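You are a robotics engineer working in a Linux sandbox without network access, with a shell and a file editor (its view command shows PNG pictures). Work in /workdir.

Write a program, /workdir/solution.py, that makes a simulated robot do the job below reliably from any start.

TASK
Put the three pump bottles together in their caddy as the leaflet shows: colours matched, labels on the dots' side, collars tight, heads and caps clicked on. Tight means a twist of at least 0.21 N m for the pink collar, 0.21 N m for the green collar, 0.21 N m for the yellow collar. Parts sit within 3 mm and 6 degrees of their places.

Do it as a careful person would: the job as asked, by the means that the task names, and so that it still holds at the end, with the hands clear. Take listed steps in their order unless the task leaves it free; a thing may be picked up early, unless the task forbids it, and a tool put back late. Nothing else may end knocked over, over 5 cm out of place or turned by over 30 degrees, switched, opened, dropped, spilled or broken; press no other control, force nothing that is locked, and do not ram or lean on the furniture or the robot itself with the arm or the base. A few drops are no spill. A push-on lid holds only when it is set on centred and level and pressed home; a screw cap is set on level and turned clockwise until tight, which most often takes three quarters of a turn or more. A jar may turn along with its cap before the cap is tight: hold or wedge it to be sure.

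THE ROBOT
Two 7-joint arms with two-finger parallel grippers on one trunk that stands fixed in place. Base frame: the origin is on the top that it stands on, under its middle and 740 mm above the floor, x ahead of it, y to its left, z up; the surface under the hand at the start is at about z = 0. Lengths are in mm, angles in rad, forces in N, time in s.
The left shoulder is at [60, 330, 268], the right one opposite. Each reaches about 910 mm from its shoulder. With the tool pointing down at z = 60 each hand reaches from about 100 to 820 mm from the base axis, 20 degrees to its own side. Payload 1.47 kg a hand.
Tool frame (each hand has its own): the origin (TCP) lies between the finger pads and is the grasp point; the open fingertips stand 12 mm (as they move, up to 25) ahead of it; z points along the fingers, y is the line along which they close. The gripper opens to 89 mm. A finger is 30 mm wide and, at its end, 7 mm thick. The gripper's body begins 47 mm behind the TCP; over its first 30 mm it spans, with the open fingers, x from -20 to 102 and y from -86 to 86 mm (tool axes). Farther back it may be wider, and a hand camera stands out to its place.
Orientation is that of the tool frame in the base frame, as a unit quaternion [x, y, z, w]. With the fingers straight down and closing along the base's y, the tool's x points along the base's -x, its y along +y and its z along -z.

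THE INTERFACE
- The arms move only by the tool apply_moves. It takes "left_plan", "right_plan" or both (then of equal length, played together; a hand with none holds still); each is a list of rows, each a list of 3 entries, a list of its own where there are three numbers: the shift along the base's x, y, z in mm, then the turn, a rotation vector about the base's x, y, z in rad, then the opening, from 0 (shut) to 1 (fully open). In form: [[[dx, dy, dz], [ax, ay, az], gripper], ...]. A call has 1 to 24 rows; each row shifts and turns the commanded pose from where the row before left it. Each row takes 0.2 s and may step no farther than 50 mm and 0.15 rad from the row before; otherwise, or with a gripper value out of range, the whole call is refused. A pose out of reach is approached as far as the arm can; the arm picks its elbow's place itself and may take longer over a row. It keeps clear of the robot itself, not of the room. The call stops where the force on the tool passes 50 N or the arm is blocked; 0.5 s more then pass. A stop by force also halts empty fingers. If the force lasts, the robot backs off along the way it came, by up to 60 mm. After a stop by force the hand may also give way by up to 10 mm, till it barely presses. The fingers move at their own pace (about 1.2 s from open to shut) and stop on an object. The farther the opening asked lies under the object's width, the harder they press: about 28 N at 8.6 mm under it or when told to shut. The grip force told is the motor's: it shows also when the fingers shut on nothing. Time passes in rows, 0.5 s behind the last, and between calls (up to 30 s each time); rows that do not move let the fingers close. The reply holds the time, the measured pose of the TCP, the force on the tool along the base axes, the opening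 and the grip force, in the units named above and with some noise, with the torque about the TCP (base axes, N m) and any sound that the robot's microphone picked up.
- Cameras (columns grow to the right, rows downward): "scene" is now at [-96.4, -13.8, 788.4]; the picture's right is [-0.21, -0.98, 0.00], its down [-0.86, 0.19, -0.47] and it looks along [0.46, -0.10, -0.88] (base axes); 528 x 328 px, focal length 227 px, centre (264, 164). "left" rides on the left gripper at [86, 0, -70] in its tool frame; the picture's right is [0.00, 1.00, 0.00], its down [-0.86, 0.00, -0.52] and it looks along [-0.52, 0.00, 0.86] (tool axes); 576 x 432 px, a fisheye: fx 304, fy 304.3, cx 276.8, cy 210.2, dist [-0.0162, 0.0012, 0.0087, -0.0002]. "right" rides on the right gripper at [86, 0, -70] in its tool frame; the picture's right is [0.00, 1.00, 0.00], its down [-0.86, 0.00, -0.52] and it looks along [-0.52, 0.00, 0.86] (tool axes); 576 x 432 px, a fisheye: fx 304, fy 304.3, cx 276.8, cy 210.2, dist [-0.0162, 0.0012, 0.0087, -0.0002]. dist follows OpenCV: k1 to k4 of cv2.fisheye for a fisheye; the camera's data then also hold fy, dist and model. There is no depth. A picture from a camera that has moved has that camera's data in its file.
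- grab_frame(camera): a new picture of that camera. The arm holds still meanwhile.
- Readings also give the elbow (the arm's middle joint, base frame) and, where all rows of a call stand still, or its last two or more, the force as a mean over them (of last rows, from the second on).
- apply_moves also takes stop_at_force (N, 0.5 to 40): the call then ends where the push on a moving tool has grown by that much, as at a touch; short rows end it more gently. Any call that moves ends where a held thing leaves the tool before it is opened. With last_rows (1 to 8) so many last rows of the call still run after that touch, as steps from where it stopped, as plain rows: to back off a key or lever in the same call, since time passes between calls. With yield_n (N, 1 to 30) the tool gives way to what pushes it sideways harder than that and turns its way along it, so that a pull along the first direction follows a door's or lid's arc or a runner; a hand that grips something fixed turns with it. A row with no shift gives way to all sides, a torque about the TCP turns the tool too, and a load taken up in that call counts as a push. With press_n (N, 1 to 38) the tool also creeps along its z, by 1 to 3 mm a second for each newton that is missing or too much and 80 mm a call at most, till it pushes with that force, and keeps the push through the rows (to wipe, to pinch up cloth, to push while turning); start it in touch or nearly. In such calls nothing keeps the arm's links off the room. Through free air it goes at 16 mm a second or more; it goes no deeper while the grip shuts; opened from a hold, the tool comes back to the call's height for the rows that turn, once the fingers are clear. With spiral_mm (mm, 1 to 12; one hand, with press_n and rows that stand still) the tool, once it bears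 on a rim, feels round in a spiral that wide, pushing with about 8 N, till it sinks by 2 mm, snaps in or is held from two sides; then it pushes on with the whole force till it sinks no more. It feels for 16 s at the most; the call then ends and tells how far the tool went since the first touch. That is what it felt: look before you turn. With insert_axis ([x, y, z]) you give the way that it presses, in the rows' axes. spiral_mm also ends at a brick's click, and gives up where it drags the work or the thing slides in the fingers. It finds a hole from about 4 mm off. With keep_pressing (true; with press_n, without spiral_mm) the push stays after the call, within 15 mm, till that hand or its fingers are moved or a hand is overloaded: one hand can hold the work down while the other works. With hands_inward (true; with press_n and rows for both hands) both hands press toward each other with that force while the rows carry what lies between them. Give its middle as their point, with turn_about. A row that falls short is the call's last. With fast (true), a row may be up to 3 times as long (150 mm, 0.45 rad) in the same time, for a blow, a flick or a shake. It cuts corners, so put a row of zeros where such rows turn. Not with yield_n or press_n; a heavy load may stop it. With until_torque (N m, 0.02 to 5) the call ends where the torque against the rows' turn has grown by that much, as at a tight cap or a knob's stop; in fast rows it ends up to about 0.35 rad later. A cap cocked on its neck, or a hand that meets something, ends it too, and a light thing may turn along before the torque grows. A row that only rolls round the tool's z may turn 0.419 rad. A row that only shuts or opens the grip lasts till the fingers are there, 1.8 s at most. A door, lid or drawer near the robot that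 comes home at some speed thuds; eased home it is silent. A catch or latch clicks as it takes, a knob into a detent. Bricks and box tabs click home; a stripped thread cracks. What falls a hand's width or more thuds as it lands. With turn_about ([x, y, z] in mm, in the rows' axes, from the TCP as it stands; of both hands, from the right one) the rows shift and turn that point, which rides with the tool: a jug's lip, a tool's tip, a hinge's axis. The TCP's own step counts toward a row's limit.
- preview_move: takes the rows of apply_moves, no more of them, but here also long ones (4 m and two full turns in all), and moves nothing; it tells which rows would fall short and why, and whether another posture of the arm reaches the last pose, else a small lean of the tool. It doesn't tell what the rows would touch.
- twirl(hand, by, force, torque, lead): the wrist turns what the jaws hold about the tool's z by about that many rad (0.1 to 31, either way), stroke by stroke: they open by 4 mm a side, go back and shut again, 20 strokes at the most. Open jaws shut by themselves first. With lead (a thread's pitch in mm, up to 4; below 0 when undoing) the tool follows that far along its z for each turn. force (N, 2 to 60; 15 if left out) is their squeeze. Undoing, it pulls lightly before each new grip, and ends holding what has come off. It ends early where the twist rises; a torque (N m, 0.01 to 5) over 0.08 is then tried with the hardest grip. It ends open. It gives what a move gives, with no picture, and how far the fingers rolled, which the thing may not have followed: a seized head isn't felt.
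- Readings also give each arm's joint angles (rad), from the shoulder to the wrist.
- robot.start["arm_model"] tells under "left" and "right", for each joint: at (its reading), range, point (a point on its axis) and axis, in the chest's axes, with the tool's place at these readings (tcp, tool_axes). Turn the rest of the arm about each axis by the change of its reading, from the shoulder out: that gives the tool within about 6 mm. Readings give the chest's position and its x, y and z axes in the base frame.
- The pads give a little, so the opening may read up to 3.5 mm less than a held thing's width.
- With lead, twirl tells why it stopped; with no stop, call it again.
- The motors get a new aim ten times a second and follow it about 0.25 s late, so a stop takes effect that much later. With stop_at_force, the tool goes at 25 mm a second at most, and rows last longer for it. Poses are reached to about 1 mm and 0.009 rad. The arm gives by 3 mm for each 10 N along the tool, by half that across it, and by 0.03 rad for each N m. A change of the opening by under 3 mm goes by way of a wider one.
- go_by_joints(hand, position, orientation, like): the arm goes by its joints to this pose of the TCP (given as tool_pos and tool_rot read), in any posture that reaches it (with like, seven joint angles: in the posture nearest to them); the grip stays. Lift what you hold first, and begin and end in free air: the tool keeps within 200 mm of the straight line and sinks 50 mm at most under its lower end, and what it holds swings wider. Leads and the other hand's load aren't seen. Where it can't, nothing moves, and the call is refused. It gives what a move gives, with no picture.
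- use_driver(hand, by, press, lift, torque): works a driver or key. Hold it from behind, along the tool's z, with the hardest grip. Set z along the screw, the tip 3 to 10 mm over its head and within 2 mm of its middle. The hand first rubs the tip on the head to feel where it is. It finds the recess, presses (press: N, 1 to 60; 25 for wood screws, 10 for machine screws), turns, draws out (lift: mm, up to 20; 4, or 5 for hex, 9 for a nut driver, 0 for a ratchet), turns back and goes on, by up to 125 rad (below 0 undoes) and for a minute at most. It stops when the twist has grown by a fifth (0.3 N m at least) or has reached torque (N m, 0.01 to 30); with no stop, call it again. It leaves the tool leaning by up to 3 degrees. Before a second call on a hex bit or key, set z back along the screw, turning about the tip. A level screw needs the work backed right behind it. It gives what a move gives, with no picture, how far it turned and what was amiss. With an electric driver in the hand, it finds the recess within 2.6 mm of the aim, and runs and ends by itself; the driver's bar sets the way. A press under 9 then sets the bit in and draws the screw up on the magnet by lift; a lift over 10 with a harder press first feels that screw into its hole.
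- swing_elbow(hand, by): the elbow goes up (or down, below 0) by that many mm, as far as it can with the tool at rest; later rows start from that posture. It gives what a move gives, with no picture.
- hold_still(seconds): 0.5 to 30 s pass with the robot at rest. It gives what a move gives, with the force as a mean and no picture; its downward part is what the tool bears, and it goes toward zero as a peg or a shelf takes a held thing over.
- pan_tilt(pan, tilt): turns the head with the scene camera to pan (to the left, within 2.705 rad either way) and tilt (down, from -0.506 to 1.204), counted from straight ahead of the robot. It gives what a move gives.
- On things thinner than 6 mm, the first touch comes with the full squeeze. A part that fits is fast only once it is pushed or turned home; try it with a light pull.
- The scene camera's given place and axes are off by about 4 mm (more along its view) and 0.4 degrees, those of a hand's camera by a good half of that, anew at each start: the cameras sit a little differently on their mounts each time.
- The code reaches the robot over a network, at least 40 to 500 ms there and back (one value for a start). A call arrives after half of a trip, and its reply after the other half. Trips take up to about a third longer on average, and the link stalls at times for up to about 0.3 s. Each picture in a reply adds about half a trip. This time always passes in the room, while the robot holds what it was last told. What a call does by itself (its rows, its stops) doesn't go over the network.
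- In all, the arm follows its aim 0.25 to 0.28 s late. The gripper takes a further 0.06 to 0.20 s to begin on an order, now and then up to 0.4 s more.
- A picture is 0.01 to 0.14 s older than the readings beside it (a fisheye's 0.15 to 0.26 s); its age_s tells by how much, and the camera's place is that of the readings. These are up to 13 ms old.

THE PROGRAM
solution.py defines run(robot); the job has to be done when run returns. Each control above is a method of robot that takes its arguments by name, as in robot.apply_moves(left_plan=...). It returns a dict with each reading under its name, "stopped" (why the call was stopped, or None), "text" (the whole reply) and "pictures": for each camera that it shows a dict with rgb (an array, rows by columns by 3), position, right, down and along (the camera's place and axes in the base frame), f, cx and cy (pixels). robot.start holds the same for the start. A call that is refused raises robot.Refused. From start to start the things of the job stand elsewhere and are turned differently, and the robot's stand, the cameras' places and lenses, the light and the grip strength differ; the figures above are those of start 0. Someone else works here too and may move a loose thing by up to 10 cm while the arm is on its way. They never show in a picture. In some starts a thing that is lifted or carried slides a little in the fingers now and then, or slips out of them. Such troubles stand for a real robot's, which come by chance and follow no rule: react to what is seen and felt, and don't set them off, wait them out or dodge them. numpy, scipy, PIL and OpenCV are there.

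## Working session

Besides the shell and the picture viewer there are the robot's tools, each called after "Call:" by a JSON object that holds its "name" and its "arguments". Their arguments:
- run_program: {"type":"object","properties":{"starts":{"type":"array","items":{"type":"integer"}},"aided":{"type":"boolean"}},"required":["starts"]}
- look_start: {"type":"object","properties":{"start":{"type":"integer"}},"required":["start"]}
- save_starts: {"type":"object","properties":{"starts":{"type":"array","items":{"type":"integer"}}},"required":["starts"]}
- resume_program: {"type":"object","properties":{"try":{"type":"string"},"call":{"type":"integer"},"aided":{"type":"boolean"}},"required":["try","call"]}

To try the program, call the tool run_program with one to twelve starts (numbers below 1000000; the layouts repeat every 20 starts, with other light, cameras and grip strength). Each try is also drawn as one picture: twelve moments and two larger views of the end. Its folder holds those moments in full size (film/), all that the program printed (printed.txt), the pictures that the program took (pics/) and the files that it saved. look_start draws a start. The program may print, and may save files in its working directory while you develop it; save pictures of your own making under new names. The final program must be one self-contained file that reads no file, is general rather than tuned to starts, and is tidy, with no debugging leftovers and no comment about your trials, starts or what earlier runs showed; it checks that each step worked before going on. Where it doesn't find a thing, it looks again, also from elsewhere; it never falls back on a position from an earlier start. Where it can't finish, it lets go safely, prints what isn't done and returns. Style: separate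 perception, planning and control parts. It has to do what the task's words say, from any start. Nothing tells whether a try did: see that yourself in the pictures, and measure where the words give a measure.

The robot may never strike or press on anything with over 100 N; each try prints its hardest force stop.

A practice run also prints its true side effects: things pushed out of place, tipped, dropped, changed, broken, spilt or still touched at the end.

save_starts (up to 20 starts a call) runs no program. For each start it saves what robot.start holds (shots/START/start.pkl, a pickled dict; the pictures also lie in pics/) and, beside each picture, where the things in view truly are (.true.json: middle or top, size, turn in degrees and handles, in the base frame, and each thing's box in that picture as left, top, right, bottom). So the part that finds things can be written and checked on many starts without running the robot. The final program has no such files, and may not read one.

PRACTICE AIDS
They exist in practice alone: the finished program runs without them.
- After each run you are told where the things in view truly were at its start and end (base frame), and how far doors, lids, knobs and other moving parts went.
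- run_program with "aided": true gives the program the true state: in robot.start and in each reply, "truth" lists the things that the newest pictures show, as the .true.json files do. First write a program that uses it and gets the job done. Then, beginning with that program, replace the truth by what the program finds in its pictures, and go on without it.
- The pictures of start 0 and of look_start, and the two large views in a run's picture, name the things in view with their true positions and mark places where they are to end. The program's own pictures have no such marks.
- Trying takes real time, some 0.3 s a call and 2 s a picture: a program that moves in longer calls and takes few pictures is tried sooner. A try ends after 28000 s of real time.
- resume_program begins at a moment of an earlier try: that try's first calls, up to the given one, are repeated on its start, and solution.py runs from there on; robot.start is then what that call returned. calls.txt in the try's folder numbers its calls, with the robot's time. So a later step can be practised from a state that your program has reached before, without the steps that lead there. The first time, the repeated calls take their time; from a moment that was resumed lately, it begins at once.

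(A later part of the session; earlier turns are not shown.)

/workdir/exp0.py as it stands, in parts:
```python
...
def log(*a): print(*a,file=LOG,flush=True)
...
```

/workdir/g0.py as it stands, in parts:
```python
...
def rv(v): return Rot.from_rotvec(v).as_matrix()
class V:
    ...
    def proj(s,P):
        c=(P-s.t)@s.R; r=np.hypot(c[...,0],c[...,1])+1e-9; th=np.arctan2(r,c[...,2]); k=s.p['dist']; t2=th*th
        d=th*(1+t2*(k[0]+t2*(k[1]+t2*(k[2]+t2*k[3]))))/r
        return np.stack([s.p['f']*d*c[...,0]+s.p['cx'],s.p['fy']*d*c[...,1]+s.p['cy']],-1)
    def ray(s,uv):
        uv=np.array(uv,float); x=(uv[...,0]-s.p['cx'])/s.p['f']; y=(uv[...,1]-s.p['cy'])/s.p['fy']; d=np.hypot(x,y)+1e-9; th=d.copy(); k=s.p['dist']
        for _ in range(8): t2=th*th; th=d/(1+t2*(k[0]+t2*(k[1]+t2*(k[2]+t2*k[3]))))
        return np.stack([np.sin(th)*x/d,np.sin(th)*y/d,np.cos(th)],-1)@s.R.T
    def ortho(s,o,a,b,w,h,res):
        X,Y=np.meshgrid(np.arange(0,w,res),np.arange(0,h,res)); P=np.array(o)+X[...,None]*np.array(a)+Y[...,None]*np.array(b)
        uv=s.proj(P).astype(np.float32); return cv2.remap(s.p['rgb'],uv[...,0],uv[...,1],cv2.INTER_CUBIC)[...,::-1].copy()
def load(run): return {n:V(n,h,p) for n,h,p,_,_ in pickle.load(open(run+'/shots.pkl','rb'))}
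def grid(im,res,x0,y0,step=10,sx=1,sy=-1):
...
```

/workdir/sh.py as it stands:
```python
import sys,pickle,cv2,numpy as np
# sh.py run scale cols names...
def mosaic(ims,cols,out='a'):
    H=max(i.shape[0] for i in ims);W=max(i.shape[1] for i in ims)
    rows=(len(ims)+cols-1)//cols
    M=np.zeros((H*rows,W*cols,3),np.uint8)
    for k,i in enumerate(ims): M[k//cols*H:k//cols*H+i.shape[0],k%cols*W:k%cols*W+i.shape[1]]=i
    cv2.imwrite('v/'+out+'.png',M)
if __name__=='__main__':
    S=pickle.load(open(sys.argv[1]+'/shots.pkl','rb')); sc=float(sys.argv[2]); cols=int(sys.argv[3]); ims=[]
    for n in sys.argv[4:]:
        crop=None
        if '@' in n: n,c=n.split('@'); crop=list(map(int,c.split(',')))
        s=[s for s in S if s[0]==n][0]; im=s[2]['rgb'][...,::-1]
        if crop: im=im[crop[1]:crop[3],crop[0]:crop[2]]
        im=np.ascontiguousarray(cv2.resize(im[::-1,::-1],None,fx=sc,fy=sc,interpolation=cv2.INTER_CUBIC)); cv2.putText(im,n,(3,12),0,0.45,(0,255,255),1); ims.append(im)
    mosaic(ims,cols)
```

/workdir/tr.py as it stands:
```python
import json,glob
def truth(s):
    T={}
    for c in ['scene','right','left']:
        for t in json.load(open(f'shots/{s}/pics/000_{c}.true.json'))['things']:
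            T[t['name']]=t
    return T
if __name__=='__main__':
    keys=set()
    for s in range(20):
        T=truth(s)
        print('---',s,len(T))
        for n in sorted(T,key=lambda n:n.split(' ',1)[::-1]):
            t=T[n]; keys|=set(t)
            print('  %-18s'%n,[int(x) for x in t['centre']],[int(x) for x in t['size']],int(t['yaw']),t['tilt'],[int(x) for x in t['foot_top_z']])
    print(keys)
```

View /workdir/v/a.png

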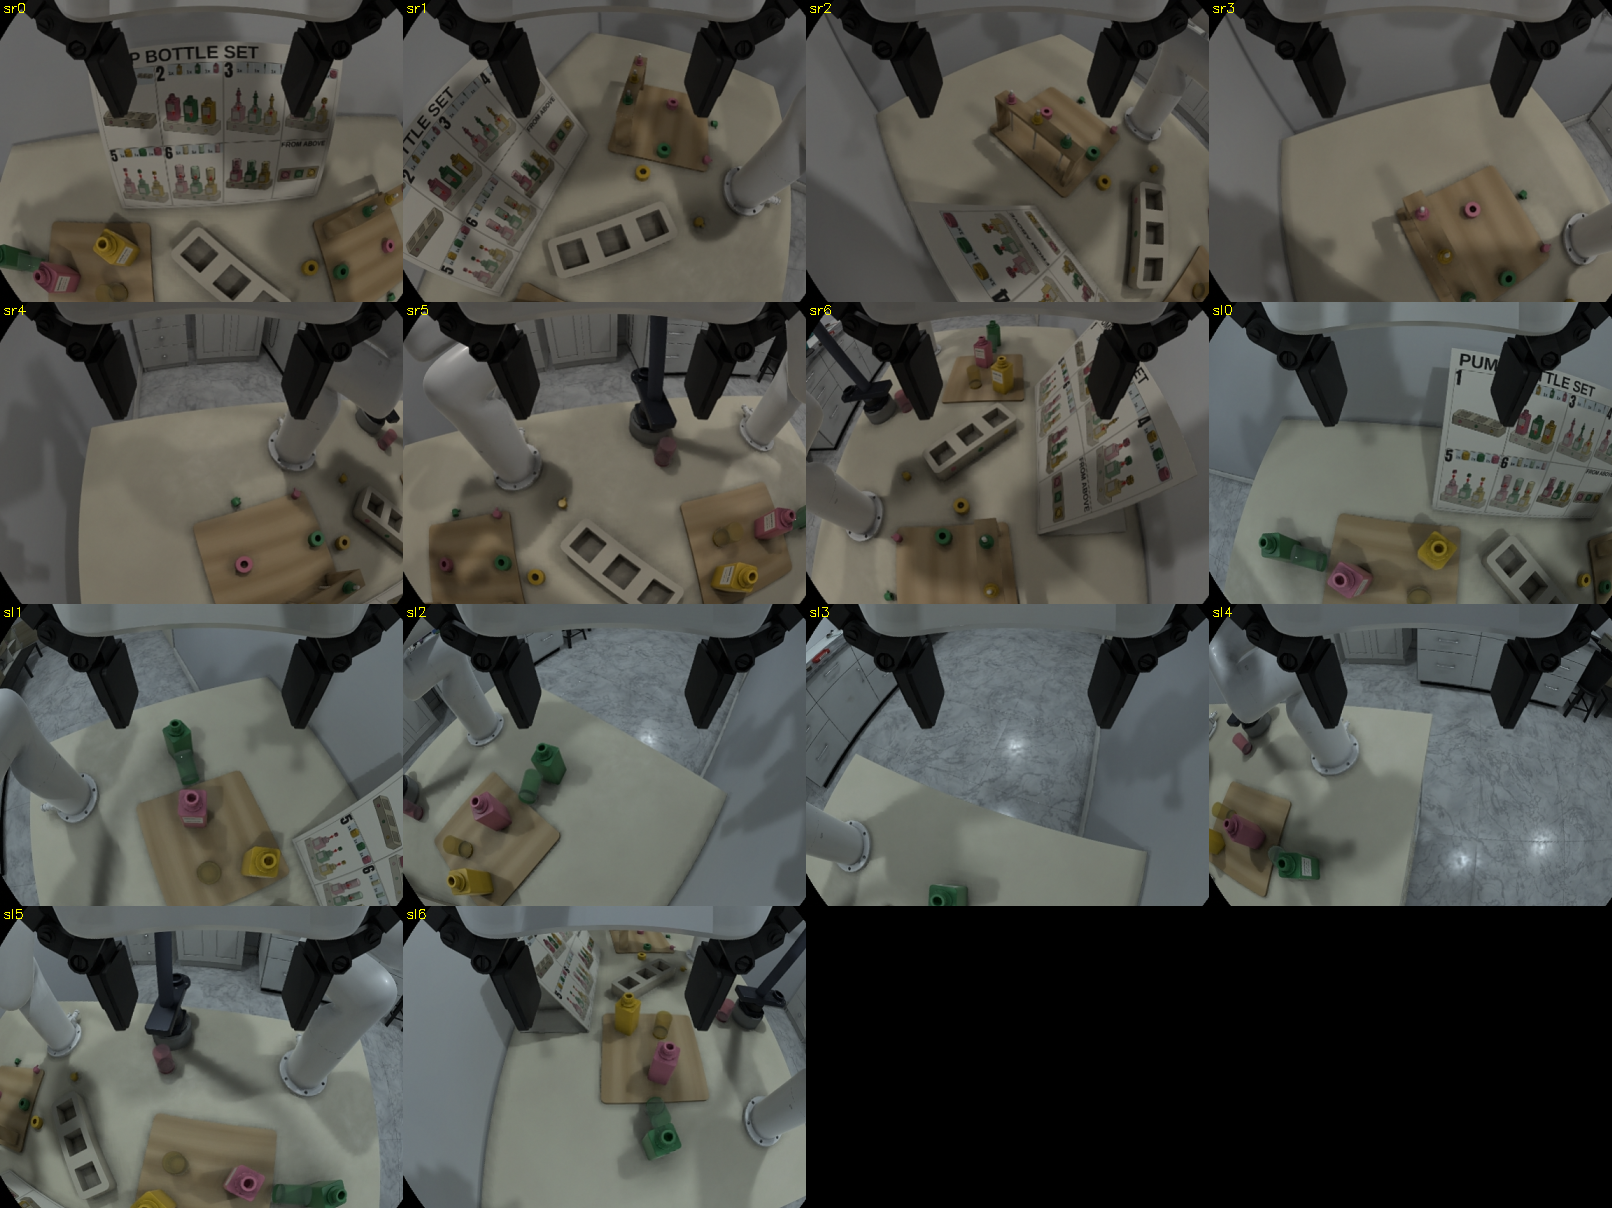

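```bash
cd /workdir && python3 - <<'E'
import pickle,cv2,numpy as np
from sh import mosaic
from tr import truth
ims=[]
C={'pink':(180,90,255),'green':(60,200,40),'yellow':(0,220,255)}
for s in range(20):
    T=truth(s); im=np.full((260,400,3),40,np.uint8)
    f=lambda x,y:(int(190-y*.3),int(240-x*.3))
    for n,t in sorted(T.items(),key=lambda a:-a[1]['size'][0]):
        c=t['centre']; sz=list(t['size']); col=C.get(n.split()[0],(200,200,200))
        a=np.radians(t['yaw']); R=np.array([[np.cos(a),-np.sin(a)],[np.sin(a),np.cos(a)]])
        P=np.array([[1,1],[-1,1],[-1,-1],[1,-1]])*np.array(sz[:2])/2@R.T+c[:2]
        if 'collar' in n or 'cap' in n: cv2.circle(im,f(*c[:2]),int(sz[0]*.15),col,-1 if 'collar' in n else 1)
        else: cv2.polylines(im,[np.array([f(*p) for p in P])],True,col,1)
        if t['tilt']>3: cv2.putText(im,str(int(t['tilt'])),f(*c[:2]),0,.35,(255,255,255),1)
        if 'caddy' in n: cv2.circle(im,f(*(c[:2]+R@[0,-45])),2,(0,0,255),-1)
    for y in(330,-330): cv2.circle(im,f(60,y),19,(255,255,255),1)
    cv2.circle(im,f(0,0),12,(255,255,255),1); cv2.putText(im,str(s),(3,12),0,.5,(0,255,255),1); cv2.rectangle(im,(0,0),(399,259),(0,0,0),1)
    ims.append(im)
mosaic(ims,4)
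for s in(100,101,103,104,105,106,110,111,112,113,117,119):
    T=pickle.load(open(f'runs/010_start{s}/truth.pkl','rb'))
    print(s,len(T),[(n[:8],[int(x) for x in T[n]['centre'][:2]],int(T[n]['yaw'])) for n in('bottle board','pump board','bottle leaflet') if n in T])
E
```

```text
100 19 [('bottle b', [362, 173], -90), ('pump boa', [360, -391], -90), ('bottle l', [619, -129], -87)]
101 16 []
103 17 [('bottle l', [566, -137], -92)]
104 19 [('bottle b', [361, 329], -90), ('pump boa', [375, -290], -90), ('bottle l', [613, -7], -89)]
105 16 []
106 19 [('bottle b', [347, 307], -89), ('pump boa', [357, -283], -98), ('bottle l', [620, 6], -88)]
110 19 [('bottle b', [321, 124], -89), ('pump boa', [325, -440], -90), ('bottle l', [560, -150], -90)]
111 19 [('bottle b', [325, 140], -90), ('pump boa', [325, -440], -90), ('bottle l', [576, -162], -88)]
112 19 [('bottle b', [370, 287], -89), ('pump boa', [375, -290], -90), ('bottle l', [622, 0], -88)]
113 16 []
117 18 [('pump boa', [325, -340], -90), ('bottle l', [573, -65], -87)]
119 18 [('pump boa', [375, -490], -90), ('bottle l', [612, -185], -89)]
```

View /workdir/v/a.png

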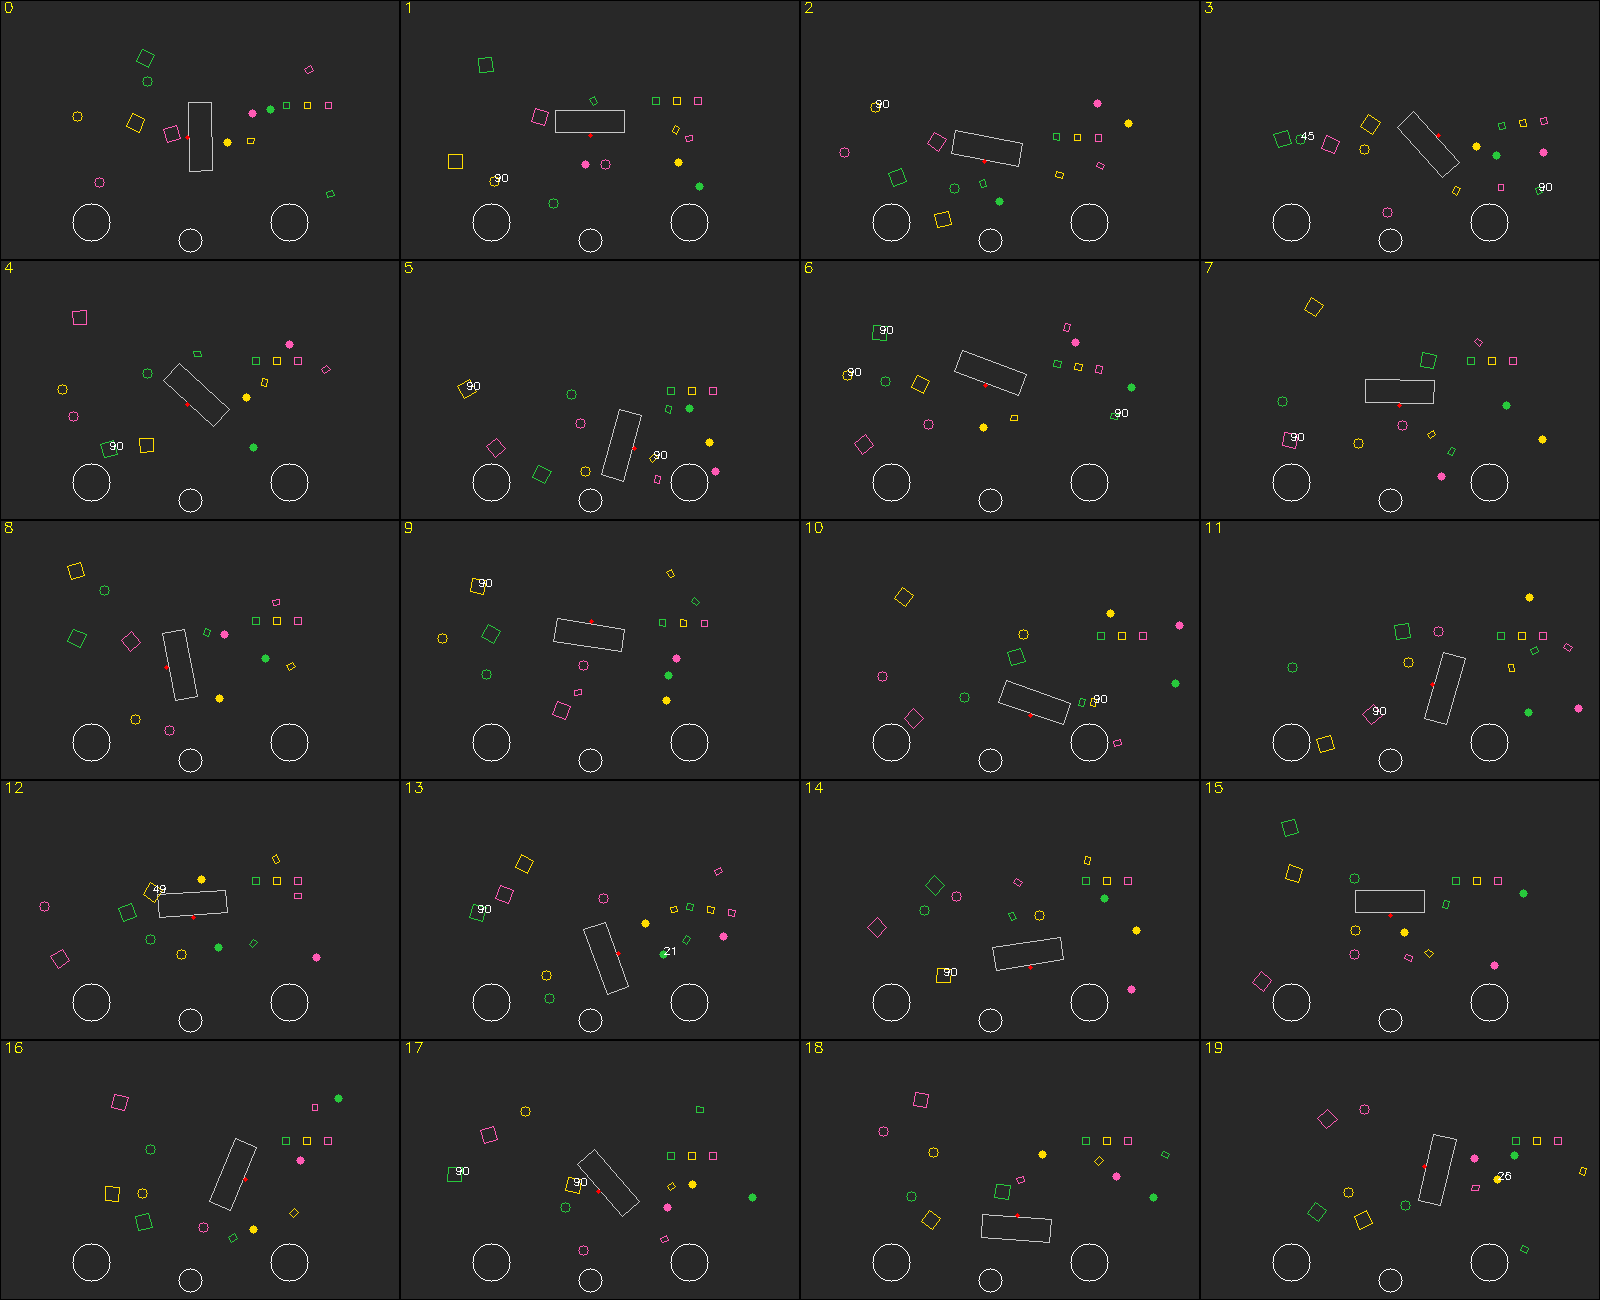

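```bash
cd /workdir && cat > cs.py <<'E'
from g0 import *
STARTS=(100,101,103,104,105,106,110,111,112,113,117,119)
def uv(c): L=np.log(c+10); return np.stack([L[...,0]-L[...,1],L[...,2]-L[...,1]],-1)
pts={}
im=np.zeros((900,1200,3),np.uint8)
f=lambda p:(int(550+p[0]*450),int(250-p[1]*450))
for s in STARTS:
    W=load(f'runs/010_start{s}'); T=pickle.load(open(f'runs/010_start{s}/truth.pkl','rb'))
    line=[]
    for h in 'rl':
        vs=[v for n,v in W.items() if n[:2]=='s'+h]
        X,Y=np.meshgrid(np.arange(100,700,10),np.arange(-700,500,10)); P=np.stack([X,Y,0*X],-1).reshape(-1,3).astype(float)
        def samp(v,P):
            q=v.proj(P); ok=(q[:,0]>40)&(q[:,0]<530)&(q[:,1]>5)&(q[:,1]<250); q=q[ok].astype(int); return v.rgb[q[:,1],q[:,0]]
        per=[samp(v,P) for v in vs]; A=np.vstack(per); w=np.median(uv(A),0)
        line.append(f'{h} {np.median(A,0)} {w} sd {np.std([np.median(uv(p),0) for p in per if len(p)>300],0)} body {uv(np.median([v.rgb[400:425,200:350].mean((0,1)) for v in vs],0))-w}')
        for n,t in T.items():
            c=np.array(t['centre']); 
            if 'leaflet' in n: continue
            if n.endswith('pump'): c[2]=126
            if 'collar' in n: c+=[10,0,3]
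            if 'caddy' in n: a=np.radians(t['yaw']); c+=[37*np.cos(a),37*np.sin(a),20]
            for v in vs:
                x=samp(v,c[None]+np.random.randn(3,3)*(30 if 'board' in n else 1.5)*[1,1,0])
                col={'pink':(180,90,255),'green':(60,200,40),'yellow':(0,220,255)}.get(n.split()[0],(50,100,170) if 'board' in n else (255,255,255))
                if 'cap' in n: col={'pink':(255,100,200),'green':(255,255,0),'yellow':(0,0,255)}[n.split()[0]]
                for p in uv(x)-w: cv2.circle(im,f(p),1,col,-1)
        for p in uv(A[::60])-w: cv2.circle(im,f(p),0,(120,120,120),-1)
    print(s,*line,sep='\n   ') if s in(100,103,105,112,117) else 0
for k in np.arange(-1.2,1.4,.2): cv2.putText(im,'%.1f'%k,(f((k,0))[0]-10,12),0,.4,(255,255,255)); cv2.putText(im,'%.1f'%k,(2,f((0,k))[1]+4),0,.4,(255,255,255))
cv2.imwrite('v/a.png',im)
E
python3 cs.py
```

```text
100
   r [113. 112.  96.] [ 0.   -0.14] sd [0. 0.] body [-0.03  0.08]
   l [152. 122.  93.] [ 0.2  -0.24] sd [0. 0.] body [-0.03  0.09]
103
   r [94. 86. 73.] [ 0.04 -0.13] sd [0. 0.] body [-0.03  0.08]
   l [109. 112. 103.] [-0.04 -0.08] sd [0. 0.] body [-0.02  0.08]
105
   r [112. 108.  89.] [ 0.02 -0.16] sd [0. 0.] body [-0.03  0.1 ]
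   l [119. 118. 100.] [-0.03 -0.13] sd [0.01 0.01] body [-0.03  0.09]
112
   r [101. 100.  90.] [-0.01 -0.07] sd [0. 0.] body [-0.02  0.09]
   l [126. 118. 105.] [ 0.03 -0.08] sd [0. 0.] body [-0.03  0.06]
117
   r [90. 87. 75.] [ 0.   -0.11] sd [0. 0.] body [-0.03  0.09]
   l [106. 104.  88.] [-0.01 -0.13] sd [0.   0.02] body [-0.04  0.07]
```

View /workdir/v/a.png

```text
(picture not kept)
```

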